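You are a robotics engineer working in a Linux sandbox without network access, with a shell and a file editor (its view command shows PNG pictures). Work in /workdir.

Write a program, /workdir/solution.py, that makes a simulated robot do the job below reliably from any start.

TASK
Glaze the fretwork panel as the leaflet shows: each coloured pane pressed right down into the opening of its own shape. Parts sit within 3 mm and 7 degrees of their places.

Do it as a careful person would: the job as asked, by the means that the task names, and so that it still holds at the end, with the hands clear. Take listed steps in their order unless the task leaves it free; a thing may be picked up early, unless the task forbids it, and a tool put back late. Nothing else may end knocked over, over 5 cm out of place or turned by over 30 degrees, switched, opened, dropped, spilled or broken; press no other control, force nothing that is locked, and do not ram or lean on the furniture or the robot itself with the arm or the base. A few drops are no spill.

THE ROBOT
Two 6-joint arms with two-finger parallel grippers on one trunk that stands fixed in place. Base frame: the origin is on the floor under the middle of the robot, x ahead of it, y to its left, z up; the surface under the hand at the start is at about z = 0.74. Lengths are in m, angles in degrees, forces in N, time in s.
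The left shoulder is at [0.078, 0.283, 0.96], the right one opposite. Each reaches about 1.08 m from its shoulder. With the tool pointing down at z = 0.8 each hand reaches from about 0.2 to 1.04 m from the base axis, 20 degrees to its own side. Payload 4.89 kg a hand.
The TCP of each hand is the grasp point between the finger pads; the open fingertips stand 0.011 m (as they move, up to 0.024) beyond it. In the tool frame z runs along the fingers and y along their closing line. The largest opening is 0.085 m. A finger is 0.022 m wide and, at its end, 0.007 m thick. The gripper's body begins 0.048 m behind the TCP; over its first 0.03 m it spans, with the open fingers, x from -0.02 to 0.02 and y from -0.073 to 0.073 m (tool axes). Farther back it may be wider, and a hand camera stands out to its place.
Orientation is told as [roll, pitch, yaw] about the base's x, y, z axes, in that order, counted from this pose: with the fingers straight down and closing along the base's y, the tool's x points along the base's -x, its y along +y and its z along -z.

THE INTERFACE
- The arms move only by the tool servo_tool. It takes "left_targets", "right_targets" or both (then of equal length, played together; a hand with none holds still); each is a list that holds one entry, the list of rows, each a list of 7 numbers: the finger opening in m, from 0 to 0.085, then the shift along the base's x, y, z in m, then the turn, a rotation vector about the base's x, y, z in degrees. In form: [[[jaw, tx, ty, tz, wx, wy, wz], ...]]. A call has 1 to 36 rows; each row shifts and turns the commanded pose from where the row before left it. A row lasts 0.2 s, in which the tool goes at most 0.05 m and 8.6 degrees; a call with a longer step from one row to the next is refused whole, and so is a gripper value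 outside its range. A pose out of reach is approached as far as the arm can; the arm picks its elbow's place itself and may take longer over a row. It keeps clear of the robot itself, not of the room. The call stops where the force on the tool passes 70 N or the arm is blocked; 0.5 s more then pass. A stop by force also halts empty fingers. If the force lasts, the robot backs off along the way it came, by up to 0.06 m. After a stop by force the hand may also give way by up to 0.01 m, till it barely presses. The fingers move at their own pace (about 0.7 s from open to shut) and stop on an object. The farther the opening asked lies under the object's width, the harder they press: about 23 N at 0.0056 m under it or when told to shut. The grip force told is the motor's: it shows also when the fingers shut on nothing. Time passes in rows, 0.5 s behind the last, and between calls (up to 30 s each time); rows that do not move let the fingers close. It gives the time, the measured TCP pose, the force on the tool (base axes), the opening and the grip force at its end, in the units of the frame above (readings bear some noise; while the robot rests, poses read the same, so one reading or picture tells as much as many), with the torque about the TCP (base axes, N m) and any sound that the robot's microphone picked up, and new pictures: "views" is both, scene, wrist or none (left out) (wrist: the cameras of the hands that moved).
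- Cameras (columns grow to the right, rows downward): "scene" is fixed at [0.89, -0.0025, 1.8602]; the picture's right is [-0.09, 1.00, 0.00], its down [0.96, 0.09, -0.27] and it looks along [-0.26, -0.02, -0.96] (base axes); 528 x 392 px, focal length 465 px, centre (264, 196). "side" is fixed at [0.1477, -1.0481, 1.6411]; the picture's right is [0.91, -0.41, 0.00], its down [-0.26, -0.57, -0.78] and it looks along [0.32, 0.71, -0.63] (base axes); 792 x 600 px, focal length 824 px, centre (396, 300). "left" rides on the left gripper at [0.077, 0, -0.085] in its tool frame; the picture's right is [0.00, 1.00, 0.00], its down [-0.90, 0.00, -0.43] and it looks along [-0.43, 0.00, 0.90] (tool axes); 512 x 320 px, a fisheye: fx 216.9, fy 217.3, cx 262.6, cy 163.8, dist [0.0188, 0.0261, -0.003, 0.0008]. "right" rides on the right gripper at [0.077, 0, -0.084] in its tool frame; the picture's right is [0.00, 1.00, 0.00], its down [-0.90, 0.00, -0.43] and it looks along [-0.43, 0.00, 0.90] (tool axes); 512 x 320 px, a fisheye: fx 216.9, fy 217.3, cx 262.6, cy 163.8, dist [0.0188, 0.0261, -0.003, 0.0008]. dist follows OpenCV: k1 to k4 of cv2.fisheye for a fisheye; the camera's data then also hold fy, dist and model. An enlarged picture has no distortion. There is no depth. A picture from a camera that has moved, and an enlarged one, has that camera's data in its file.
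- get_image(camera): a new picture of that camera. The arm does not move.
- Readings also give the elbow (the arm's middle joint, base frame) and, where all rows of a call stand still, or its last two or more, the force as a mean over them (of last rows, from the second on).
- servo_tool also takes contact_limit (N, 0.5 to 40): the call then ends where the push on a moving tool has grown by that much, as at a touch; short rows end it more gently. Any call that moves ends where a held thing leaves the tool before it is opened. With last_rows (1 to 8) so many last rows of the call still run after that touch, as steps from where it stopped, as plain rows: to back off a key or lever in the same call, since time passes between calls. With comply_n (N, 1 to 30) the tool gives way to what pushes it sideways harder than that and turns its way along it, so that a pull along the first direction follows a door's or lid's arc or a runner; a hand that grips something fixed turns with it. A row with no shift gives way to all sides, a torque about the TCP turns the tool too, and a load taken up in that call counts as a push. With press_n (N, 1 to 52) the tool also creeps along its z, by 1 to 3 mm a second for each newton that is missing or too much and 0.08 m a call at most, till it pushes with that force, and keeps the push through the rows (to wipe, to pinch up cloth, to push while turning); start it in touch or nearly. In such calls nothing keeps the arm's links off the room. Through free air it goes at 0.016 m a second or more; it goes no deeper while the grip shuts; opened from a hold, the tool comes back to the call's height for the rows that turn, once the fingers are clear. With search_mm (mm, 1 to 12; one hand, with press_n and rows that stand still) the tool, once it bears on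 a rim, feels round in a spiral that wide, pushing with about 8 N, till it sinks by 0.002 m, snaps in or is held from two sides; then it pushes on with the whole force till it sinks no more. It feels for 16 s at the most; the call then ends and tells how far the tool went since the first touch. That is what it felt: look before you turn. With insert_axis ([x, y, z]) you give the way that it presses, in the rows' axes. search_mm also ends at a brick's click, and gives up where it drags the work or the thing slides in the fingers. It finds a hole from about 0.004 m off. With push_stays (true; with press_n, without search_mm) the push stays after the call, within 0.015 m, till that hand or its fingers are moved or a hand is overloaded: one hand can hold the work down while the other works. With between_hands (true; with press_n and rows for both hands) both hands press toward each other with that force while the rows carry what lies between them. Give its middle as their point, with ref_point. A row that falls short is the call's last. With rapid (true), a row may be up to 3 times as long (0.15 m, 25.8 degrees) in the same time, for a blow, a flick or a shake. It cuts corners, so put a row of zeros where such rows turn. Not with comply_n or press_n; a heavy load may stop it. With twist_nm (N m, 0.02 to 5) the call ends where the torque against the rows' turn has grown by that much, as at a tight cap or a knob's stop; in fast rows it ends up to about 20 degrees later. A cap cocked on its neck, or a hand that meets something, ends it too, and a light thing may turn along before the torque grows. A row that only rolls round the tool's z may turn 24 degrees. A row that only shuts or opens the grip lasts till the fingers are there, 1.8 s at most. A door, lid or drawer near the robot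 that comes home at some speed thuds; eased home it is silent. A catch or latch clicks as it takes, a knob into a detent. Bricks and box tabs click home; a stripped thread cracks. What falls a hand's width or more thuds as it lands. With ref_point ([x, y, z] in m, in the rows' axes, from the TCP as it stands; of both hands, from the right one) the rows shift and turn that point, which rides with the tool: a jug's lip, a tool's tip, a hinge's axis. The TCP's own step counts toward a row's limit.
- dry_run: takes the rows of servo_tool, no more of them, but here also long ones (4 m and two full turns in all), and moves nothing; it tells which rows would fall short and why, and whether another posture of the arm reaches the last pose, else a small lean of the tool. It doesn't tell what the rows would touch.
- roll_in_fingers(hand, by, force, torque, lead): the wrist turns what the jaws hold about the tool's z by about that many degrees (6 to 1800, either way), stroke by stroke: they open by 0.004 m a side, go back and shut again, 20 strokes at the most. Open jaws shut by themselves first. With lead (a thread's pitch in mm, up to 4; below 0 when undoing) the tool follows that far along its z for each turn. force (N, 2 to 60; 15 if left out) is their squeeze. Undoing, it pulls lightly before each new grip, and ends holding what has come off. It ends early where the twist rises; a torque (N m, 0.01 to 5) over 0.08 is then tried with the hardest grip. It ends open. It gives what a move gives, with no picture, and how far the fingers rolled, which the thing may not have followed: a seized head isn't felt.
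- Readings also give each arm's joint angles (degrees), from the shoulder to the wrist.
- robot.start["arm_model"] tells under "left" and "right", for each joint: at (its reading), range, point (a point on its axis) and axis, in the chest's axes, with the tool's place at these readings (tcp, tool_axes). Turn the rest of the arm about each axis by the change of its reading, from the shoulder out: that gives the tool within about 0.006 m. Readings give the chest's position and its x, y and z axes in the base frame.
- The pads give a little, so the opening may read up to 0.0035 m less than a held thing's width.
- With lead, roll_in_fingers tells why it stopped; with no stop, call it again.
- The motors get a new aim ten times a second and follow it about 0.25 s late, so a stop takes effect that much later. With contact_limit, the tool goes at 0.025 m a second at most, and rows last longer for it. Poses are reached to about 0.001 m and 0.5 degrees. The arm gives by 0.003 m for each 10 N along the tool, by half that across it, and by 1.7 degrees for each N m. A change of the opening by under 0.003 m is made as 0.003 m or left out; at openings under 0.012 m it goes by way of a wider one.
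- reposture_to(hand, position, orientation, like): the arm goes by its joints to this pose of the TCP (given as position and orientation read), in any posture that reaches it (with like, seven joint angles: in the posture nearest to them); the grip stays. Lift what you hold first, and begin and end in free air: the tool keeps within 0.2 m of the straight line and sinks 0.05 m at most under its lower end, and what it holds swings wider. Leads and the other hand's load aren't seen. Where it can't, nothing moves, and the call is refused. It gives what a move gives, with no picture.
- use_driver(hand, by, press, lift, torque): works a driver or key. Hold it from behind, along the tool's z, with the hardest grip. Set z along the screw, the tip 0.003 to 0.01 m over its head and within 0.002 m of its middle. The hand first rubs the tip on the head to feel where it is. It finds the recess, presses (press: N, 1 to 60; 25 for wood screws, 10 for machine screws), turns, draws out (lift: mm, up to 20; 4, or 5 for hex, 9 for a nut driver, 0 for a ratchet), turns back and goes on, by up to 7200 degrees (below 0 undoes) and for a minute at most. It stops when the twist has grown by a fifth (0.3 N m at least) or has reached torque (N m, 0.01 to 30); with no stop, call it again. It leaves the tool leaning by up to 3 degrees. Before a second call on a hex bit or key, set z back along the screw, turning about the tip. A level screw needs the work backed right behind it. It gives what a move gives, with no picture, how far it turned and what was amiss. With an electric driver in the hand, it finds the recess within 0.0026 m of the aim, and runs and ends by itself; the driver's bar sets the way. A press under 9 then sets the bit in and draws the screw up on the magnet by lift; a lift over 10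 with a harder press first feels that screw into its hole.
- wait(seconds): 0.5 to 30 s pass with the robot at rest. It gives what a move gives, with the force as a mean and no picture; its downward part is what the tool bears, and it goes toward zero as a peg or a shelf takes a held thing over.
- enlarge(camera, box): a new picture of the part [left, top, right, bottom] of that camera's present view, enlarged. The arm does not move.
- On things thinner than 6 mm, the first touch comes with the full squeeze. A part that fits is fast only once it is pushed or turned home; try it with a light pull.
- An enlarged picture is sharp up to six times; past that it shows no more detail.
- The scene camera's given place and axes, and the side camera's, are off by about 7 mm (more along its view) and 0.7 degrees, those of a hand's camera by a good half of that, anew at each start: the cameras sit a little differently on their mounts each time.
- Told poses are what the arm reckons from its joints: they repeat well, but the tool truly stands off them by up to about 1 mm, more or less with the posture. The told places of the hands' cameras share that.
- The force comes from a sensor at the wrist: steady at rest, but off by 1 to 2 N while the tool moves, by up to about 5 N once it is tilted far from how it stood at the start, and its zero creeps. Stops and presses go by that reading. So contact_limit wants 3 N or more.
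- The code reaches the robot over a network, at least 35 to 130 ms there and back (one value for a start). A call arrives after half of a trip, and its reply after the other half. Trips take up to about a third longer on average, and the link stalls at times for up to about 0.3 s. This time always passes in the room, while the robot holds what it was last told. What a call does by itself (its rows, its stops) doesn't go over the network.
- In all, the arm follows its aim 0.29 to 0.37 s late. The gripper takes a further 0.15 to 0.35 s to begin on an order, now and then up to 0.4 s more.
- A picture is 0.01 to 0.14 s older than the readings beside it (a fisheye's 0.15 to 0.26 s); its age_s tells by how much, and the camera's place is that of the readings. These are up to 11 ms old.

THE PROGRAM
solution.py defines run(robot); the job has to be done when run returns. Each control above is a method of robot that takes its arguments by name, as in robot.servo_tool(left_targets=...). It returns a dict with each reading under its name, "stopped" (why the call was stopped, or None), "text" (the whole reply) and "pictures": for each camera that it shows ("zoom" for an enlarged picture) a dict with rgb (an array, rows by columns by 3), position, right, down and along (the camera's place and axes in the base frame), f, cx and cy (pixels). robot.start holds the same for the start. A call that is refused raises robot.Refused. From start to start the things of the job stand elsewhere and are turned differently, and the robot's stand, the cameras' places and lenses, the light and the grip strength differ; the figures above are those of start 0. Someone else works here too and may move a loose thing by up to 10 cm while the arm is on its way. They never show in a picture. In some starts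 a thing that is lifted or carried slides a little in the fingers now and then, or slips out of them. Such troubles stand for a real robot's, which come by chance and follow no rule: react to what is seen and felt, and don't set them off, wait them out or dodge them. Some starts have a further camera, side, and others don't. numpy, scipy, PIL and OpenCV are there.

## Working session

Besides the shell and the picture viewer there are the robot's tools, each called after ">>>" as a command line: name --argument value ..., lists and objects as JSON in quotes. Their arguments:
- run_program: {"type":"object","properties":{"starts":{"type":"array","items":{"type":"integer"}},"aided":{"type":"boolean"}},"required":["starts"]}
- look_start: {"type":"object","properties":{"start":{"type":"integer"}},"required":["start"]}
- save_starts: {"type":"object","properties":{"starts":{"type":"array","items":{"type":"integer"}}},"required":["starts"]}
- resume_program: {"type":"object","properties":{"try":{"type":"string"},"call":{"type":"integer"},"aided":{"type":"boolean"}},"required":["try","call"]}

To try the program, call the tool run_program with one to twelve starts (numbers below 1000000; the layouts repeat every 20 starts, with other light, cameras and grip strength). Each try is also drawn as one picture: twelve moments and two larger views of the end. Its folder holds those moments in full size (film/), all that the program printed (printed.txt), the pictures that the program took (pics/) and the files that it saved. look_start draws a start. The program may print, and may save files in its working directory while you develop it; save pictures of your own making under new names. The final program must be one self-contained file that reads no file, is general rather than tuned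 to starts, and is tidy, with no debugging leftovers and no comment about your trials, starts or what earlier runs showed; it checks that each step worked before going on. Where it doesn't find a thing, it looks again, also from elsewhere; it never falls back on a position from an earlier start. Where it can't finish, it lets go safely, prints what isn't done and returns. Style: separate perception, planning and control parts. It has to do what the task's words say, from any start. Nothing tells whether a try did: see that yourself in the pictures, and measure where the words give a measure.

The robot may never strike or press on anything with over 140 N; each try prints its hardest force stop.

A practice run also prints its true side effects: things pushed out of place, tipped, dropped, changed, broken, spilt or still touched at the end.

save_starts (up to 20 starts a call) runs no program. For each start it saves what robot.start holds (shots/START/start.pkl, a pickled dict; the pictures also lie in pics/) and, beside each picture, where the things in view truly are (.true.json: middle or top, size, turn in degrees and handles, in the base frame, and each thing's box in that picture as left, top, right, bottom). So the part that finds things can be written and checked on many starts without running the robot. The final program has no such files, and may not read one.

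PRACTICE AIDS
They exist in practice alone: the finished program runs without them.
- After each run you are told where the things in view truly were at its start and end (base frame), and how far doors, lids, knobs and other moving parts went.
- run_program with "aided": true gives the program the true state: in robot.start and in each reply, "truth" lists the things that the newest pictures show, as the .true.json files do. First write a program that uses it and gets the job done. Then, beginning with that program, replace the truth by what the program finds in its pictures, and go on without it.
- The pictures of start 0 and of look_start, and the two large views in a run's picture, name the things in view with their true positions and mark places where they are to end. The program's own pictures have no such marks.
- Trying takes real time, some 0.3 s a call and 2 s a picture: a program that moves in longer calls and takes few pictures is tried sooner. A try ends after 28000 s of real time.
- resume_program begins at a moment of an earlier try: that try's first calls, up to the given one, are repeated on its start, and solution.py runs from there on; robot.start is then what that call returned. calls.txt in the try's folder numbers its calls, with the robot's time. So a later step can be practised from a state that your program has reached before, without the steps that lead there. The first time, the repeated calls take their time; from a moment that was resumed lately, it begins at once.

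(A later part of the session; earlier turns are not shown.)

```bash
cd /workdir; ls; ls src dev runs; cat src/10_kit.py
```

```text
dev
pics
runs
shots
solution.py
src
start0
dev:
S.pkl
ba.py
lib0.py
m.png
m2.png
m_scene0.png
m_scene1.png
m_side0.png
m_side1.png
mont.py
o0.png
o3.png
ortho.py
panefit0.py
polys.pkl
t.py

runs:
002_start0
003_start8
004_start8
005_start8
006_start8

src:
10_kit.py
20_perception.py
"""Glaze the fretwork panel: set each pane into its own opening and press it home.

Lengths are in metres and angles in degrees.  A pose is a 4 x 4 matrix in the base frame.
"""
from dataclasses import dataclass
from itertools import product

import cv2
import numpy as np
from scipy.ndimage import gaussian_filter1d, map_coordinates
from scipy.optimize import least_squares
from scipy.spatial.transform import Rotation

MM = 0.001


# ======================================================================================
# Geometry
# ======================================================================================

def pose_of(place=(0.0, 0.0, 0.0), roll=0.0, pitch=0.0, yaw=0.0):
    pose = np.eye(4)
    pose[:3, :3] = Rotation.from_euler("xyz", [roll, pitch, yaw], degrees=True).as_matrix()
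    pose[:3, 3] = place
    return pose


def small_motion(vector):
    """The pose for a shift (m) and a rotation vector (rad)."""
    pose = np.eye(4)
    pose[:3, :3] = cv2.Rodrigues(np.asarray(vector[3:], float))[0]
    pose[:3, 3] = vector[:3]
    return pose


def shifted(pose, by):
    pose = pose.copy()
    pose[:3, 3] += by
    return pose


def raised(pose, by):
    return shifted(pose, (0.0, 0.0, by))


def at_height(pose, height):
    return raised(pose, height - pose[2, 3])


def inverse(pose):
    return np.linalg.inv(pose)


def apply(pose, points):
    return np.asarray(points) @ pose[:3, :3].T + pose[:3, 3]


def at_level(points, z=0.0):
    """Points of the plane as points in space."""
    points = np.asarray(points, float)
    return np.concatenate([points, np.broadcast_to(z, points.shape[:-1])[..., None]], -1)


def unit(vectors):
    return vectors / np.maximum(np.linalg.norm(vectors, axis=-1, keepdims=True), 1e-12)


def wrap(angle):
    return (angle + 180.0) % 360.0 - 180.0


def yaw_of(pose):
    return np.degrees(np.arctan2(pose[1, 0], pose[0, 0]))


def tilt_of(pose):
    return np.degrees(np.arccos(np.clip(pose[2, 2], -1.0, 1.0)))


def difference(a, b):
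    """How far two poses are apart: (distance, angle)."""
    turn = Rotation.from_matrix(a[:3, :3].T @ b[:3, :3]).magnitude()
    return np.linalg.norm(a[:3, 3] - b[:3, 3]), np.degrees(turn)


def edge_normals(polygon):
    """Outward normals of a counter-clockwise polygon."""
    along = unit(np.roll(polygon, -1, 0) - polygon)
    return np.column_stack([along[:, 1], -along[:, 0]])


def inset(polygon, by):
    normals = edge_normals(polygon)
    offsets = (normals * polygon).sum(1) - by
    return np.array([np.linalg.solve(normals[[i - 1, i]], offsets[[i - 1, i]])
                     for i in range(len(polygon))])


def edge_points(polygon, spacing, trim=0.0):
    """Evenly spaced points on the edges, `trim` short of the corners, and their normals."""
    points, normals = [], []
    for a, b, normal in zip(polygon, np.roll(polygon, -1, 0), edge_normals(polygon)):
        length = np.linalg.norm(b - a)
        count = max(1, round((length - 2 * trim) / spacing))
        steps = trim + (np.arange(count) + 0.5) * (length - 2 * trim) / count
        points.append(a + np.outer(steps / length, b - a))
        normals.append(np.tile(normal, (count, 1)))
    return np.vstack(points), np.vstack(normals)


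def distance_to_polygon(points, polygon):
    """Distance of each point from a convex polygon; below zero inside."""
    edges = np.roll(polygon, -1, 0) - polygon
    offsets = points[:, None, :] - polygon
    share = np.clip((offsets * edges).sum(2) / (edges ** 2).sum(1), 0.0, 1.0)
    distance = np.linalg.norm(offsets - share[..., None] * edges, axis=2).min(1)
    inside = ((offsets * edge_normals(polygon)).sum(2) < 0).all(1)
    return np.where(inside, -distance, distance)


def rectangle(half_x, half_y):
    return np.array([(-1, -1), (1, -1), (1, 1), (-1, 1)]) * (half_x, half_y)


COMPASS = np.column_stack([np.cos(np.radians(np.arange(360))), np.sin(np.radians(np.arange(360)))])


# ======================================================================================
# The kit, as the leaflet draws it
# ======================================================================================

# Steps 2 to 5 of the leaflet, in its order: each pane's colour and the corners of its
# opening, in mm from the middle of the fret as the view "from above" shows it.
STEPS = (
    (("blue", ((70.0, 80.4), (86.8, 60.7), (136.9, 79.8), (136.9, 106.9), (60.1, 106.9))),
     ("yellow", ((-10.7, 58.4), (-0.6, 46.9), (53.2, 79.7), (43.0, 106.9), (-2.2, 106.9))),
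     ("teal", ((-81.5, 89.3), (-61.8, 53.8), (-26.2, 62.5), (-18.5, 106.9), (-80.8, 106.9))),
     ("pink", ((-136.9, 57.9), (-97.5, 91.3), (-96.9, 106.9), (-136.9, 106.9)))),
    (("teal", ((90.1, 23.3), (136.9, 4.5), (136.9, 62.7), (92.0, 45.4))),
     ("pink", ((10.7, 12.4), (25.2, 2.3), (73.9, 22.5), (76.1, 48.5), (61.3, 65.9), (6.7, 32.6))),
     ("blue", ((-68.4, 9.4), (-56.7, -5.7), (-5.7, 12.8), (-9.8, 32.8), (-22.1, 47.0),
               (-59.6, 37.7))),
     ("yellow", ((-136.9, 36.8), (-136.9, 16.1), (-83.3, 15.8), (-74.5, 43.6), (-91.9, 75.0)))),
    (("yellow", ((97.8, -54.0), (105.0, -60.3), (136.9, -53.9), (136.9, -12.8), (89.8, 6.1))),
     ("blue", ((30.3, -49.6), (81.0, -49.9), (73.8, 5.1), (32.0, -12.2))),
     ("pink", ((-51.1, -41.4), (14.1, -50.8), (16.0, -10.9), (2.3, -1.3), (-51.3, -20.8))),
     ("teal", ((-136.9, -57.6), (-67.2, -41.6), (-67.4, -17.9), (-81.3, -0.2), (-136.9, 0.1)))),
    (("pink", ((98.4, -106.9), (136.9, -106.9), (136.9, -70.4), (108.6, -75.9))),
     ("teal", ((26.3, -106.9), (81.4, -106.9), (93.2, -71.5), (87.2, -66.0), (28.1, -65.7))),
     ("yellow", ((-47.1, -106.9), (10.2, -106.9), (12.0, -66.7), (-50.2, -57.8))),
     ("blue", ((-136.9, -106.9), (-63.2, -106.9), (-66.3, -57.9), (-136.9, -74.0)))),
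)
HUES = {"yellow": 48.0, "teal": 170.0, "blue": 226.0, "pink": 335.0}
FRET_HUE = 260.0

FRET = rectangle(145 * MM, 115 * MM)
PANEL = rectangle(151 * MM, 121 * MM)
PANEL_HEIGHT = 24 * MM
OPENING_DEPTH = 6.3 * MM
PANE_HEIGHT = 20 * MM
PANE_PLAY = 0.9 * MM
PANE_CORNER = 4 * MM
SEATED_TOP = PANE_HEIGHT - OPENING_DEPTH      # a seated pane's top over the fret

LEAFLET_WIDTH, LEAFLET_LENGTH, LEAFLET_SLOPE = 0.425, 0.302, 60.5
TABLE_HEIGHT = 0.74                           # roughly; the panel tells it exactly


class Pane:
    """A pane's shape.  Its frame is the middle of its top, turned as the panel when seated."""

    def __init__(self, step, colour, corners):
        self.name = f"{colour} pane of step {step}"
        self.step, self.colour = step, colour
        self.opening = np.array(corners) * MM
        moments = cv2.moments(np.array(corners, np.float32))
        middle = np.array([moments["m10"], moments["m01"]]) / moments["m00"] * MM
        self.seat = pose_of((*middle, SEATED_TOP))
        # The outline is this polygon grown by the radius of the corners.
        self.core = inset(self.opening, PANE_PLAY + PANE_CORNER) - middle
        self.extent = (self.core @ COMPASS.T).max(0) + PANE_CORNER
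        straight, normals = edge_points(self.core, 1 * MM)
        arcs = COMPASS[::15]
        self.normals = np.vstack([normals, arcs])
        self.outline = np.vstack([straight, self.core[(self.core @ arcs.T).argmax(0)]])
        self.outline = self.outline + PANE_CORNER * self.normals

    def distance(self, pose, points):
        """How far points of the base's x-y plane are from this pane lying at `pose`."""
        local = apply(inverse(pose), at_level(points, pose[2, 3]))[:, :2]
        return distance_to_polygon(local, self.core) - PANE_CORNER


PANES = [Pane(step, *entry) for step, row in enumerate(STEPS, 2) for entry in row]
```

```bash
cd /workdir; cat src/20_perception.py; cat dev/lib0.py; cat dev/mont.py
```

```text
# ======================================================================================
# Perception
# ======================================================================================

class View:
    """One picture with its camera; `mount` corrects the camera's told pose."""

    def __init__(self, picture, mount=np.eye(4)):
        axes = np.column_stack([picture["right"], picture["down"], picture["along"]])
        self.told = pose_of(picture["position"])
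        self.told[:3, :3] = Rotation.from_matrix(axes).as_matrix()
        self.camera = self.told @ mount
        self.focal = np.array([picture["f"], picture.get("fy", picture["f"])])
        self.centre = np.array([picture["cx"], picture["cy"]]) - 0.5
        self.fisheye = picture["dist"] if picture.get("model") == "fisheye" else None
        self.rgb = white_balanced(picture["rgb"])

    @property
    def place(self):
        return self.camera[:3, 3]

    def project(self, points, camera=None):
        camera = self.camera if camera is None else camera
        local = (points - camera[:3, 3]) @ camera[:3, :3]
        if self.fisheye is None:
            return self.centre + self.focal * local[..., :2] / np.maximum(local[..., 2:], 1e-6)
        angle = np.arctan2(np.linalg.norm(local[..., :2], axis=-1), local[..., 2])[..., None]
        bent = angle * np.polyval([*self.fisheye[::-1], 1.0], np.minimum(angle, 1.5) ** 2)
        return self.centre + self.focal * bent * unit(local[..., :2])

    def shows(self, pixels, border=1.0):
        size = np.array(self.rgb.shape[1::-1])
        return ((pixels >= border) & (pixels <= size - 1 - border)).all(-1)

    def from_above(self, low, high, height, grain):
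        """The picture laid on a level plane: (colours, seen); rows run along y, columns along x."""
        x, y = np.meshgrid(np.arange(low[0], high[0], grain), np.arange(low[1], high[1], grain))
        pixels = self.project(at_level(np.dstack([x, y]), height))
        pixels = np.clip(pixels, -10, 5000).astype(np.float32)
        return cv2.remap(self.rgb, pixels, None, cv2.INTER_LINEAR), self.shows(pixels)


def white_balanced(rgb):
    image = np.asarray(rgb, np.float32)
    top, low = image.max(2), image.min(2)
    grey = (top - low < 0.22 * top) & (top > 50) & (top < 245)
    if grey.sum() < 500:
        return image
    cast = np.median(image[grey] / image[grey].mean(1, keepdims=True), 0)
    return image / cast.astype(np.float32)


def hue_and_saturation(rgb):
    red, green, blue = np.moveaxis(rgb, -1, 0)
    a, b = red - (green + blue) / 2, (green - blue) * 0.866
    return np.degrees(np.arctan2(b, a)), np.hypot(a, b) / (rgb.max(-1) + 20)


def likeness(rgb, hue, tolerance):
    """Saturation in the given hue; it falls to zero `tolerance` degrees away."""
    own, saturation = hue_and_saturation(rgb)
    return saturation * np.clip(1 - (wrap(own - hue) / tolerance) ** 2, 0, None)


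def sample(image, pixels):
    if image.ndim == 3:
        return np.stack([sample(image[..., k], pixels) for k in range(3)], -1)
    return map_coordinates(image, [pixels[..., 1], pixels[..., 0]], order=1, mode="nearest")


# ---- Fitting a known outline to the edges in a picture -------------------------------

@dataclass
class Fit:
    pose: np.ndarray
    points: np.ndarray      # the model's edge points that the picture bears out
    normals: np.ndarray
    share: float            # their share of the edge points within the picture


def falling_edges(image, pixels, outward, reach):
    """Where the image falls most steeply along each normal: (offset, slope), in pixels."""
    steps = np.arange(-np.ceil(reach) - 3, np.ceil(reach) + 3.1, 0.5)
    line = pixels[:, None] + steps[:, None] * outward[:, None]
    side = outward[:, None, ::-1] * (1, -1)
    profile = sum(sample(image, line + k * side) for k in (-1.5, 0, 1.5)) / 3
    fall = -2 * gaussian_filter1d(profile, 2.0, axis=1, order=1)
    best = fall[:, 5:-5].argmax(1) + 5
    before, peak, after = (fall[np.arange(len(best)), best + k] for k in (-1, 0, 1))
    between = np.clip(0.5 * (before - after) / np.minimum(before - 2 * peak + after, -1e-9), -1, 1)
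    return steps[best] + 0.5 * between, np.where((peak >= before) & (peak >= after), peak, 0.0)


def fit_outline(view, image, guess, spread, reaches, edges, is_edge):
    """Move `guess` till the model's edges lie on those of the image.

    `spread` is how far each of the six coordinates is expected to be off, `reaches` how
    far an edge is sought in each round, `edges` gives the points and normals that are
    seen from a place, and `is_edge` vets what was found.
    """
    motion = np.zeros(6)
    for reach in reaches:
        pose = guess @ small_motion(motion * spread)
        points, normals = edges(apply(inverse(pose), view.place))
        pixels = view.project(apply(pose, points))
        within = view.shows(pixels, 4)
        if within.sum() < 12:
            return Fit(guess, points[:0], normals[:0], 0.0)
        points, normals, pixels = points[within], normals[within], pixels[within]
        along = view.project(apply(pose, points + MM * np.cross((0, 0, 1), normals))) - pixels
        across = view.project(apply(pose, points + MM * normals)) - pixels
        outward = unit(along[:, ::-1] * (1, -1))
        outward *= np.sign((outward * across).sum(1))[:, None]
        pixel_size = MM / np.median(np.linalg.norm(along, axis=1))
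        offset, slope = falling_edges(image, pixels, outward, reach / pixel_size)
        found = pixels + offset[:, None] * outward
        good = is_edge(pose, points, found, outward, slope)

        def misses(motion):
            moved = view.project(apply(guess @ small_motion(motion * spread), points))
            return ((moved - found) * outward).sum(1) * pixel_size

        def cost(motion):
            miss = misses(motion)[good] / (reach / 5)
            capped = np.sign(miss) * np.sqrt(np.log1p(miss ** 2)) * reach / 5
            return np.concatenate([capped / (0.4 * MM), motion])

        motion = least_squares(cost, motion, max_nfev=15).x
    good &= np.abs(misses(motion)) < max(0.35 * MM, 0.8 * pixel_size)
    return Fit(guess @ small_motion(motion * spread), points[good], normals[good], good.mean())


def spread_of(sideways, up, tilt, turn):
    return np.array([sideways, sideways, up, *np.radians([tilt, tilt, turn])])


# ---- The panel -----------------------------------------------------------------------

def find_panel(view, height):
    """Search a picture for the fret's pattern: (score from 0 to 1, rough pose)."""
    grain, low, half = 3 * MM, np.array([0.15, -0.75]), 66
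    colours, _ = view.from_above(low, (1.3, 0.75), height, grain)
    purple = np.clip(likeness(colours, FRET_HUE, 25) / 0.2, 0, 1).astype(np.float32)

    def pattern(yaw):
        def filled(polygons):
            mask = np.zeros((2 * half + 1, 2 * half + 1), np.uint8)
            for polygon in polygons:
                corners = apply(pose_of(yaw=yaw), at_level(polygon))[:, :2] / grain + half
                cv2.fillConvexPoly(mask, np.int32(np.round(corners * 16)), 1, shift=4)
            return mask > 0
        fret = filled([FRET]) & ~filled([inset(pane.opening, 1.5 * MM) for pane in PANES])
        rest = filled([inset(FRET, -9 * MM)]) & ~fret
        return (fret / fret.sum() - rest / rest.sum()).astype(np.float32)

    def match(yaw):
        _, score, _, corner = cv2.minMaxLoc(cv2.matchTemplate(purple, pattern(yaw), cv2.TM_CCORR))
        return score, yaw, corner

    rough = max(match(yaw) for yaw in range(0, 360, 4))[1]
    score, yaw, corner = max(match(rough + turn) for turn in range(-3, 4))
    return score, pose_of((*(low + (np.array(corner) + half) * grain), height), yaw=yaw)


def fit_panel(view, guess, empty, spread, reaches):
    """Fit the panel's pose to the white floors of the `empty` panes' openings."""
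    rims = [edge_points(pane.opening, 2 * MM, 2.5 * MM) for pane in empty]
    rim, normals = (at_level(np.vstack(part)) for part in zip(*rims))

    def edges(eye):
        wall_seen = ((eye - rim) * normals).sum(1) < 0
        return rim - np.outer(wall_seen, (0, 0, OPENING_DEPTH)), normals

    def is_edge(pose, points, found, outward, slope):
        wall = view.project(apply(pose, at_level(points[:, :2]))) - view.project(apply(pose, points))
        fret = sample(view.rgb, found + wall + 4 * outward)
        floor = sample(view.rgb, found - 4 * outward)
        return ((slope > 5) & (likeness(fret, FRET_HUE, 25) > 0.1)
                & (hue_and_saturation(floor)[1] < 0.15))

    return fit_outline(view, view.rgb.min(2), guess, spread, reaches, edges, is_edge)


def calibrate(sightings):
    """From (view, panel fit) pairs of one hand: (camera mount, panel pose, error in pixels)."""
    start = sightings[0][1].pose
    start = pose_of(start[:3, 3], yaw=yaw_of(start))
    spread = np.concatenate([spread_of(5 * MM, 5 * MM, 0.5, 0.5), spread_of(0.02, 0.01, 0.1, 3)])
    marks = [fit.points[np.linspace(0, len(fit.points) - 1, 24).astype(int)] for _, fit in sightings]

    def unpack(x):
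        return small_motion((x * spread)[:6]), start @ small_motion((x * spread)[6:])

    def misses(x):
        mount, panel = unpack(x)
        return np.concatenate([
            view.project(apply(panel, points), view.told @ mount)
            - view.project(apply(fit.pose, points))
            for (view, fit), points in zip(sightings, marks)]).ravel()

    x = least_squares(lambda x: np.concatenate([misses(x), x]), np.zeros(12)).x
    return *unpack(x), np.sqrt(np.mean(misses(x) ** 2))


# ---- The panes -----------------------------------------------------------------------

@dataclass
class Blob:
    """A coloured patch of a pane's size, and the pane whose outline it is nearest to."""
    pane: Pane
    pose: np.ndarray
    misfit: float
    colour: str


def match_outline(extent, panes):
    """The pane, place and turn that best give a convex outline's extent in all directions."""
    turns = (np.arange(360)[None, :] - np.arange(360)[:, None]) % 360
    matches = []
    for pane in panes:
        rest = extent - pane.extent[turns]
        place = rest @ COMPASS / 180
        rest = rest - place @ COMPASS.T
        misfit = np.sqrt(rest.var(1) + 0.25 * rest.mean(1) ** 2)
        yaw = misfit.argmin()
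        matches.append((misfit[yaw], pane, place[yaw], yaw))
    return min(matches, key=lambda match: match[0])


def find_panes(view, middle, radius, top, grain, with_glare=True):
    """All pane-like patches near `middle`, taking them to lie flat with their tops at `top`."""
    low = np.asarray(middle[:2]) - radius
    colours, seen = view.from_above(low, low + 2 * radius, top, grain)
    if seen.sum() < 500:
        return []
    colours = cv2.GaussianBlur(colours, (0, 0), 0.7)
    brightness = colours.max(2)
    table = np.percentile(brightness[seen], 45)
    hue, saturation = hue_and_saturation(colours)
    glare = (brightness > table + 0.4 * (255 - table)) & (saturation < 0.3)
    outside = cv2.dilate(np.pad(~seen[1:-1, 1:-1], 1, constant_values=True).astype(np.uint8), None) > 0
    shrink = (view.place[2] - top) / (view.place[2] - top + PANE_HEIGHT)
    blobs = []
    for colour, own_hue in HUES.items():
        near = np.abs(wrap(hue - own_hue)) < (18 if colour == "blue" else 32)
        tinted = seen & near & (saturation > 0.06)
        coloured = tinted & (saturation > 0.2)
        for mask in [coloured] + [coloured | (glare & seen)] * with_glare:
            mask = cv2.morphologyEx(mask.astype(np.uint8), cv2.MORPH_OPEN, np.ones((2, 2)),
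                                    anchor=(0, 0)) if False else mask.astype(np.uint8)
            count, labels, stats, _ = cv2.connectedComponentsWithStats(mask, connectivity=4)
            for label in range(1, count):
                if not 300 < stats[label, cv2.CC_STAT_AREA] * (grain / MM) ** 2 < 9000:
                    continue
                patch = labels == label
                if tinted[patch].mean() < 0.1:
                    continue
                hull = cv2.convexHull(cv2.findNonZero(patch.astype(np.uint8)))[:, 0] * grain + low
                extent = (hull @ COMPASS.T).max(0) + 0.2 * grain
                # On the side towards the camera the outline is that of the pane's foot.
                foot = (extent - (1 - shrink) * (COMPASS @ view.place[:2])) / shrink
                misfit, pane, place, yaw = match_outline(
                    np.minimum(extent, foot), [pane for pane in PANES if pane.colour == colour])
                cut_off = outside[patch].any()
                blobs.append(Blob(pane, pose_of((*place, top), yaw=yaw), misfit + cut_off, colour))
    kept = []
    for blob in sorted(blobs, key=lambda blob: blob.misfit):
        if all(difference(blob.pose, other.pose)[0] > 20 * MM for other in kept):
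            kept.append(blob)
    return kept


def fit_pane(view, pane, guess, spread, reaches, height=PANE_HEIGHT):
    """Fit a pane's pose to its outline; `height` is how much of its side stands free."""
    outline, normals = at_level(pane.outline), at_level(pane.normals)
    face = sample(view.rgb, view.project(apply(guess, np.vstack([0.8 * outline, 0.4 * outline]))))
    hue, saturation = hue_and_saturation(face)
    off = wrap(hue - HUES[pane.colour])
    clear = (np.abs(off) < 25) & (saturation > 0.15)
    own_hue = HUES[pane.colour] + (np.median(off[clear]) if clear.sum() > 10 else 0.0)
    image = likeness(view.rgb, own_hue, 28 if pane.colour == "blue" else 45)

    def edges(eye):
        side_seen = ((eye - outline) * normals).sum(1) > 0
        return outline - np.outer(side_seen, (0, 0, height)), normals

    def is_edge(pose, points, found, outward, slope):
        return slope > 0.015

    return fit_outline(view, image, guess, spread, reaches, edges, is_edge)


import numpy as np, cv2, pickle
from scipy.spatial.transform import Rotation as Rot
R0=np.diag([-1.,1,-1])
def rot(yaw=0,pitch=0,roll=0):
    return Rot.from_euler('z',yaw,degrees=True).as_matrix()@Rot.from_euler('y',pitch,degrees=True).as_matrix()@Rot.from_euler('x',roll,degrees=True).as_matrix()@R0
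class Arm:
    def __init__(s,robot,h):
        s.robot=robot;s.h=h;s.r=robot.start;s.jaw=0.085
    def pose(s):
        o=s.r[s.h+'_orientation']; return np.array(s.r[s.h+'_position']),rot(o[2],o[1],o[0])
    def rows(s,rows,**k):
        s.r=s.robot.servo_tool(**{s.h+'_targets':[rows]},**k); return s.r
    def move(s,p,R=None,jaw=None,step=0.045,settle=2,**k):
        if jaw is not None: s.jaw=jaw
        p0,Rc=s.pose()
        if R is None: R=Rc
        d=np.array(p)-p0; w=Rot.from_matrix(R@Rc.T).as_rotvec(degrees=True)
        n=int(max(1,np.ceil(np.linalg.norm(d)/step),np.ceil(np.linalg.norm(w)/8)))
        rows=[[s.jaw,*(d/n),*(w/n)]]*n+[[s.jaw,0,0,0,0,0,0]]*settle
        rows=[[float(x) for x in r] for r in rows]
        for i in range(0,len(rows),36): s.rows(rows[i:i+36],**k)
        s.log('move',p)
        return s.r
    def log(s,tag,p=None):
        r=s.r;h=s.h
        print(tag,None if p is None else np.round(p,4),'t',r['time'],r[h+'_position'],r[h+'_orientation'],'F',r[h+'_wrist_force'],'gap',r[h+'_finger_gap'],r[h+'_grasp_force'],r[h+'_joint angles'],r['stopped'],[l for l in r['text'].split('\n') if not l.startswith(('left','right','chest','time'))])
    def zoom(s,name,box,cam=None):
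        r=s.robot.enlarge(camera=cam or s.h,box=[int(b) for b in box]); p=dict(r['pictures']['zoom']); p['tool']=s.pose(); p['gap']=s.r[s.h+'_finger_gap']
        cv2.imwrite(name+'.png',p['rgb'][...,::-1]); pickle.dump(p,open(name+'.pkl','wb')); print(name,box,p['f'],p['cx'],p['cy'],p['rgb'].shape); return p
    def full(s,name,cam=None):
        r=s.robot.get_image(camera=cam or s.h); p=dict(r['pictures'][cam or s.h]); p['tool']=s.pose(); p['gap']=s.r[s.h+'_finger_gap']
        cv2.imwrite(name+'.png',p['rgb'][...,::-1]); pickle.dump(p,open(name+'.pkl','wb')); return p
    def look(s,target,h,yaw,pitch,ahead=0):
        R=rot(yaw,pitch); al=R@np.array([-0.4308,0,0.9025]); cam=np.array(target)-al*h
        return s.move(cam-R@np.array([0.077,0,-0.0845]),R,settle=3)
import sys,cv2,numpy as np
out=sys.argv[1]; nc=int(sys.argv[2]); s=float(sys.argv[3])
ims=[]
for f in sys.argv[4:]:
    im=cv2.resize(cv2.imread(f),None,fx=s,fy=s,interpolation=cv2.INTER_AREA if s<1 else cv2.INTER_CUBIC)
    cv2.putText(im,f.split('/')[-1][:-4],(3,14),0,0.5,(0,255,255),1); ims.append(im)
h=max(im.shape[0] for im in ims); w=max(im.shape[1] for im in ims)
ims=[cv2.copyMakeBorder(im,0,h-im.shape[0],0,w-im.shape[1],0) for im in ims]
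while len(ims)%nc: ims.append(np.zeros_like(ims[0]))
cv2.imwrite(out,np.vstack([np.hstack(ims[i:i+nc]) for i in range(0,len(ims),nc)]))
```

```bash
cd /workdir; cat solution.py | tail -60; cat dev/t.py | head -80; ls shots/0 shots/0/pics; python -c "
import pickle
s=pickle.load(open('shots/0/start.pkl','rb'))
print(s.keys()); print(s['arm_model']); print({k:{kk:(vv if kk!='rgb' else vv.shape) for kk,vv in v.items()} for k,v in s['pictures'].items()})
"; python -c "
import json
t=json.load(open('/workdir/shots/0/pics/000_scene.true.json'))
print(json.dumps(t)[:3000])"
```

```text
import numpy as np, cv2, pickle
from scipy.spatial.transform import Rotation as Rot
R0=np.diag([-1.,1,-1])
def rot(yaw=0,pitch=0,roll=0):
    return Rot.from_euler('z',yaw,degrees=True).as_matrix()@Rot.from_euler('y',pitch,degrees=True).as_matrix()@Rot.from_euler('x',roll,degrees=True).as_matrix()@R0
class Arm:
    def __init__(s,robot,h):
        s.robot=robot;s.h=h;s.r=robot.start;s.jaw=0.085
    def pose(s):
        o=s.r[s.h+'_orientation']; return np.array(s.r[s.h+'_position']),rot(o[2],o[1],o[0])
    def rows(s,rows,**k):
        s.r=s.robot.servo_tool(**{s.h+'_targets':[rows]},**k); return s.r
    def move(s,p,R=None,jaw=None,step=0.045,settle=2,**k):
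        if jaw is not None: s.jaw=jaw
        p0,Rc=s.pose()
        if R is None: R=Rc
        d=np.array(p)-p0; w=Rot.from_matrix(R@Rc.T).as_rotvec(degrees=True)
        n=int(max(1,np.ceil(np.linalg.norm(d)/step),np.ceil(np.linalg.norm(w)/8)))
        rows=[[s.jaw,*(d/n),*(w/n)]]*n+[[s.jaw,0,0,0,0,0,0]]*settle
        rows=[[float(x) for x in r] for r in rows]
        for i in range(0,len(rows),36): s.rows(rows[i:i+36],**k)
        s.log('move',p)
        return s.r
    def log(s,tag,p=None):
        r=s.r;h=s.h
        print(tag,None if p is None else np.round(p,4),'t',r['time'],r[h+'_position'],r[h+'_orientation'],'F',r[h+'_wrist_force'],'gap',r[h+'_finger_gap'],r[h+'_grasp_force'],r[h+'_joint angles'],r['stopped'],[l for l in r['text'].split('\n') if not l.startswith(('left','right','chest','time'))])
    def zoom(s,name,box,cam=None):
        r=s.robot.enlarge(camera=cam or s.h,box=[int(b) for b in box]); p=dict(r['pictures']['zoom']); p['tool']=s.pose(); p['gap']=s.r[s.h+'_finger_gap']
        cv2.imwrite(name+'.png',p['rgb'][...,::-1]); pickle.dump(p,open(name+'.pkl','wb')); print(name,box,p['f'],p['cx'],p['cy'],p['rgb'].shape); return p
    def full(s,name,cam=None):
        r=s.robot.get_image(camera=cam or s.h); p=dict(r['pictures'][cam or s.h]); p['tool']=s.pose(); p['gap']=s.r[s.h+'_finger_gap']
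        cv2.imwrite(name+'.png',p['rgb'][...,::-1]); pickle.dump(p,open(name+'.pkl','wb')); return p
    def look(s,target,h,yaw,pitch,ahead=0):
        R=rot(yaw,pitch); al=R@np.array([-0.4308,0,0.9025]); cam=np.array(target)-al*h
        return s.move(cam-R@np.array([0.077,0,-0.0845]),R,settle=3)
def run(robot):
    L=Arm(robot,'left'); A=Arm(robot,'right')
    A.move([0.62,-0.2,0.95],rot(0),jaw=0.045); L.r=A.r
    # left camera looks horizontally at the right hand
    L.move([0.55,0.3,1.0],rot(-90,0))
    R=rot(-90,-50)
    L.move(np.array([0.60,0.12,1.0])-R@np.array([0.077,0,-0.0845]),R,settle=3); A.r=L.r
    L.zoom('side_a',[190,20,350,200]); L.full('fa')
    A.move([0.62,-0.2,0.95],rot(90),settle=3); L.r=A.r
    L.zoom('side_b',[190,20,350,200]); L.zoom('side_c',[225,130,285,190])
import sys,pickle,json,time,glob
exec(open('src/10_kit.py').read()+open('src/20_perception.py').read())
for i in range(20):
    d=pickle.load(open(f'shots/{i}/start.pkl','rb'))
    P=[t for t in json.load(open(f'shots/{i}/pics/000_scene.true.json'))['things'] if 'panel' in t['name']][0]
    o=[];t=time.time()
    for c,p in d['pictures'].items():
        s,T=find_panel(View(p),0.764); o.append(f"{c} {s:.2f} {np.linalg.norm(T[:2,3]-P['centre'][:2])*1000:4.0f}mm {wrap(yaw_of(T)-P['yaw']):4.0f}")
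    print(i,' | '.join(o),round(time.time()-t,1))
S=[]
for k in range(7):
    v=View(pickle.load(open(f'runs/003_start8/a{k}.pkl','rb'))); t=time.time()
    s,T=find_panel(v,0.764); f=fit_panel(v,T,PANES,spread_of(.01,.01,2,3),(6*MM,3*MM,1.5*MM,1*MM)); print(s,f.share,len(f.points),f.pose[:3,3],time.time()-t); S.append((v,f))
for sel in ([0,1,2,3,4,5,6],[0,2,6],[1,2,6],[0,1,2,6],[0,4,6]):
    m,p,e=calibrate([S[k] for k in sel]); print(sel,(m[:3,3]*1000).round(2),(Rotation.from_matrix(m[:3,:3]).as_rotvec()*1000).round(2),p[:3,3].round(4),yaw_of(p).round(2),tilt_of(p).round(3),e)
m,p,e=calibrate(S)
for f in sorted(glob.glob('runs/004_start8/p?_*.pkl'))+['runs/004_start8/open.pkl','runs/004_start8/held0.pkl']:
    q=pickle.load(open(f,'rb')); v=View(q,m); t=time.time()
    for b in find_panes(v,q['tool'][0],0.12,p[2,3]-0.004,0.5*MM):
        if b.misfit>0.5: continue
        ft=fit_pane(v,b.pane,b.pose,spread_of(.005,.0003,.1,5),(2*MM,1*MM)); f2=fit_pane(v,b.pane,b.pose,spread_of(.005,.01,.1,5),(2*MM,1*MM))
        print(f[-12:],b.pane.name,round(b.misfit*1000,2),b.pose[:2,3].round(4),yaw_of(b.pose).round(1),'|',ft.pose[:3,3].round(4),yaw_of(ft.pose).round(2),round(ft.share,2),'| z',(f2.pose[2,3]-b.pose[2,3]).round(4),round(time.time()-t,2))
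shots/0:
pics
start.pkl

shots/0/pics:
000_left.json
000_left.png
000_left.true.json
000_right.json
000_right.png
000_right.true.json
000_scene.json
000_scene.png
000_scene.true.json
000_side.json
000_side.png
000_side.true.json
dict_keys(['stopped', 'text', 'time', 'left_position', 'left_orientation', 'left_wrist_force', 'left_wrist_torque', 'left_finger_gap', 'left_grasp_force', 'left_joint angles', 'left_elbow', 'right_position', 'right_orientation', 'right_wrist_force', 'right_wrist_torque', 'right_finger_gap', 'right_grasp_force', 'right_joint angles', 'right_elbow', 'chest position', 'chest axes', 'pictures', 'arm_model'])
{'left': {'at': [-7.45, -6.68, 0.0, 105.18, 98.57, 89.94, -7.37], 'range': [[-170.0, 170.0], [-95.0, 112.0], [0.0, 0.0], [2.0, 164.0], [-66.0, 273.0], [-170.0, 170.0], [-175.0, 175.0]], 'point': [[0.06, 0.42, 0.0], [0.0779, 0.2832, 0.0], [0.0779, 0.2832, 0.0], [0.0119, 0.4066, 0.4221], [0.3963, 0.4569, 0.3642], [0.4128, 0.331, 0.3642], [0.5121, 0.3439, 0.2643]], 'axis': [[0.0, 0.0, -1.0], [-0.1297, 0.9916, 0.0], [0.0, 0.0, 0.0], [-0.1297, 0.9916, 0.0], [0.1297, -0.9916, 0.0], [0.9916, 0.1297, 0.0013], [-0.0014, 0.0008, 1.0]], 'slides': [False, False, False, False, False, False, False], 'tcp': [0.5123, 0.3438, 0.1222], 'tool_axes': [[-1.0, -0.0015, -0.0014], [-0.0015, 1.0, -0.0008], [0.0014, -0.0008, -1.0]]}, 'right': {'at': [19.39, 11.01, 0.0, 89.32, 100.36, 90.02, 19.35], 'range': [[-170.0, 170.0], [-95.0, 112.0], [0.0, 0.0], [2.0, 164.0], [-66.0, 273.0], [-170.0, 170.0], [-175.0, 175.0]], 'point': [[0.06, -0.42, 0.0], [0.0142, -0.2898, 0.0], [0.0142, -0.2898, 0.0], [0.1343, -0.3864, 0.4172], [0.498, -0.2584, 0.3469], [0.4559, -0.1386, 0.3469], [0.5503, -0.1054, 0.2469]], 'axis': [[0.0, 0.0, 1.0], [-0.332, 0.9433, 0.0], [0.0, 0.0, 0.0], [-0.332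, 0.9433, 0.0], [0.332, -0.9433, 0.0], [-0.9433, -0.332, -0.0006], [0.0007, -0.0002, -1.0]], 'slides': [False, False, False, False, False, False, False], 'tcp': [0.5503, -0.1054, 0.1049], 'tool_axes': [[-1.0, -0.0007, -0.0007], [-0.0007, 1.0, -0.0002], [0.0007, -0.0002, -1.0]]}}
{'scene': {'position': array([ 0.89  , -0.0025,  1.8602]), 'right': array([-0.0939,  0.9956,  0.    ]), 'down': array([ 0.9599,  0.0906, -0.2653]), 'along': array([-0.2641, -0.0249, -0.9642]), 'f': 465.3, 'cx': 264.0, 'cy': 196.0, 'age_s': 0.1, 'rgb': (392, 528, 3)}, 'right': {'position': array([ 0.4729, -0.105 ,  1.1494]), 'right': array([-2.2e-03,  1.0e+00,  7.0e-04]), 'down': array([0.9025, 0.0017, 0.4308]), 'along': array([ 0.4308,  0.0016, -0.9025]), 'f': 216.9, 'cx': 262.6, 'cy': 163.8, 'fy': 217.3, 'dist': array([ 0.0188,  0.0261, -0.003 ,  0.0008]), 'model': 'fisheye', 'age_s': 0.222, 'rgb': (320, 512, 3)}, 'left': {'position': array([0.4356, 0.3438, 1.1666]), 'right': array([-2.9e-03,  1.0e+00,  2.0e-04]), 'down': array([0.9021, 0.0026, 0.4315]), 'along': array([ 0.4315,  0.0014, -0.9021]), 'f': 216.9, 'cx': 262.6, 'cy': 163.8, 'fy': 217.3, 'dist': array([ 0.0188,  0.0261, -0.003 ,  0.0008]), 'model': 'fisheye', 'age_s': 0.182, 'rgb': (320, 512, 3)}, 'side': {'position': array([ 0.1477, -1.0481,  1.6411]), 'right': array([ 0.9112, -0.4119,  0.    ]), 'down': array([-0.2589, -0.5727, -0.7778]), 'along': array([ 0.3204,  0.7088, -0.6285]), 'f': 824.2, 'cx': 396.0, 'cy': 300.0, 'age_s': 0.106, 'rgb': (600, 792, 3)}}
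{"time_s": 0.0, "things": [{"name": "fretwork panel", "centre": [0.745, -0.043, 0.752], "size": [0.302, 0.242, 0.024], "yaw": -91.0, "tilt": 0, "foot_top_z": [0.74, 0.764], "box": [181, 201, 322, 320]}, {"name": "blue pane", "centre": [0.726, -0.262, 0.75], "size": [0.072, 0.046, 0.02], "yaw": -144.0, "tilt": 0, "foot_top_z": [0.74, 0.76], "box": [148, 223, 179, 256]}, {"name": "yellow pane", "centre": [0.803, -0.374, 0.75], "size": [0.06, 0.047, 0.02], "yaw": 90.0, "tilt": 0, "foot_top_z": [0.74, 0.76], "box": [97, 256, 126, 279]}, {"name": "teal pane", "centre": [0.527, -0.315, 0.75], "size": [0.064, 0.04, 0.02], "yaw": -52.0, "tilt": 0, "foot_top_z": [0.74, 0.76], "box": [144, 148, 170, 174]}, {"name": "pink pane", "centre": [0.667, 0.321, 0.75], "size": [0.035, 0.034, 0.02], "yaw": -77.0, "tilt": 0, "foot_top_z": [0.74, 0.76], "box": [399, 235, 416, 251]}, {"name": "teal pane", "centre": [0.695, -0.36, 0.75], "size": [0.068, 0.055, 0.02], "yaw": -84.0, "tilt": 0, "foot_top_z": [0.74, 0.76], "box": [110, 212, 142, 236]}, {"name": "pink pane", "centre": [0.682, 0.434, 0.75], "size": [0.065, 0.046, 0.02], "yaw": 84.0, "tilt": 0, "foot_top_z": [0.74, 0.76], "box": [440, 246, 472, 267]}, {"name": "blue pane", "centre": [0.842, -0.262, 0.75], "size": [0.048, 0.051, 0.02], "yaw": -14.0, "tilt": 0, "foot_top_z": [0.74, 0.76], "box": [141, 277, 164, 301]}, {"name": "yellow pane", "centre": [0.581, -0.49, 0.75], "size": [0.044, 0.061, 0.02], "yaw": 165.0, "tilt": 0, "foot_top_z": [0.74, 0.76], "box": [67, 163, 97, 184]}, {"name": "yellow pane", "centre": [0.547, 0.192, 0.75], "size": [0.06, 0.055, 0.02], "yaw": -104.0, "tilt": 0, "foot_top_z": [0.74, 0.76], "box": [345, 176, 372, 199]}, {"name": "blue pane", "centre": [0.645, 0.21, 0.75], "size": [0.06, 0.049, 0.02], "yaw": -88.0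, "tilt": 0, "foot_top_z": [0.74, 0.76], "box": [349, 219, 376, 239]}, {"name": "pink pane", "centre": [0.903, 0.25, 0.75], "size": [0.067, 0.06, 0.02], "yaw": -94.0, "tilt": 0, "foot_top_z": [0.74, 0.76], "box": [358, 330, 390, 355]}, {"name": "teal pane", "centre": [0.817, 0.229, 0.75], "size": [0.045, 0.052, 0.02], "yaw": 179.0, "tilt": 0, "foot_top_z": [0.74, 0.76], "box": [355, 291, 379, 313]}, {"name": "pink pane", "centre": [0.698, -0.496, 0.75], "size": [0.038, 0.042, 0.02], "yaw": -29.0, "tilt": 0, "foot_top_z": [0.74, 0.76], "box": [66, 208, 83, 230]}, {"name": "teal pane", "centre": [0.811, 0.354, 0.75], "size": [0.06, 0.051, 0.02], "yaw": 155.0, "tilt": 0, "foot_top_z": [0.74, 0.76], "box": [405, 289, 433, 316]}, {"name": "yellow pane", "centre": [0.723, 0.174, 0.75], "size": [0.061, 0.057, 0.02], "yaw": -107.0, "tilt": 0, "foot_top_z": [0.74, 0.76], "box": [332, 251, 361, 274]}]}
```

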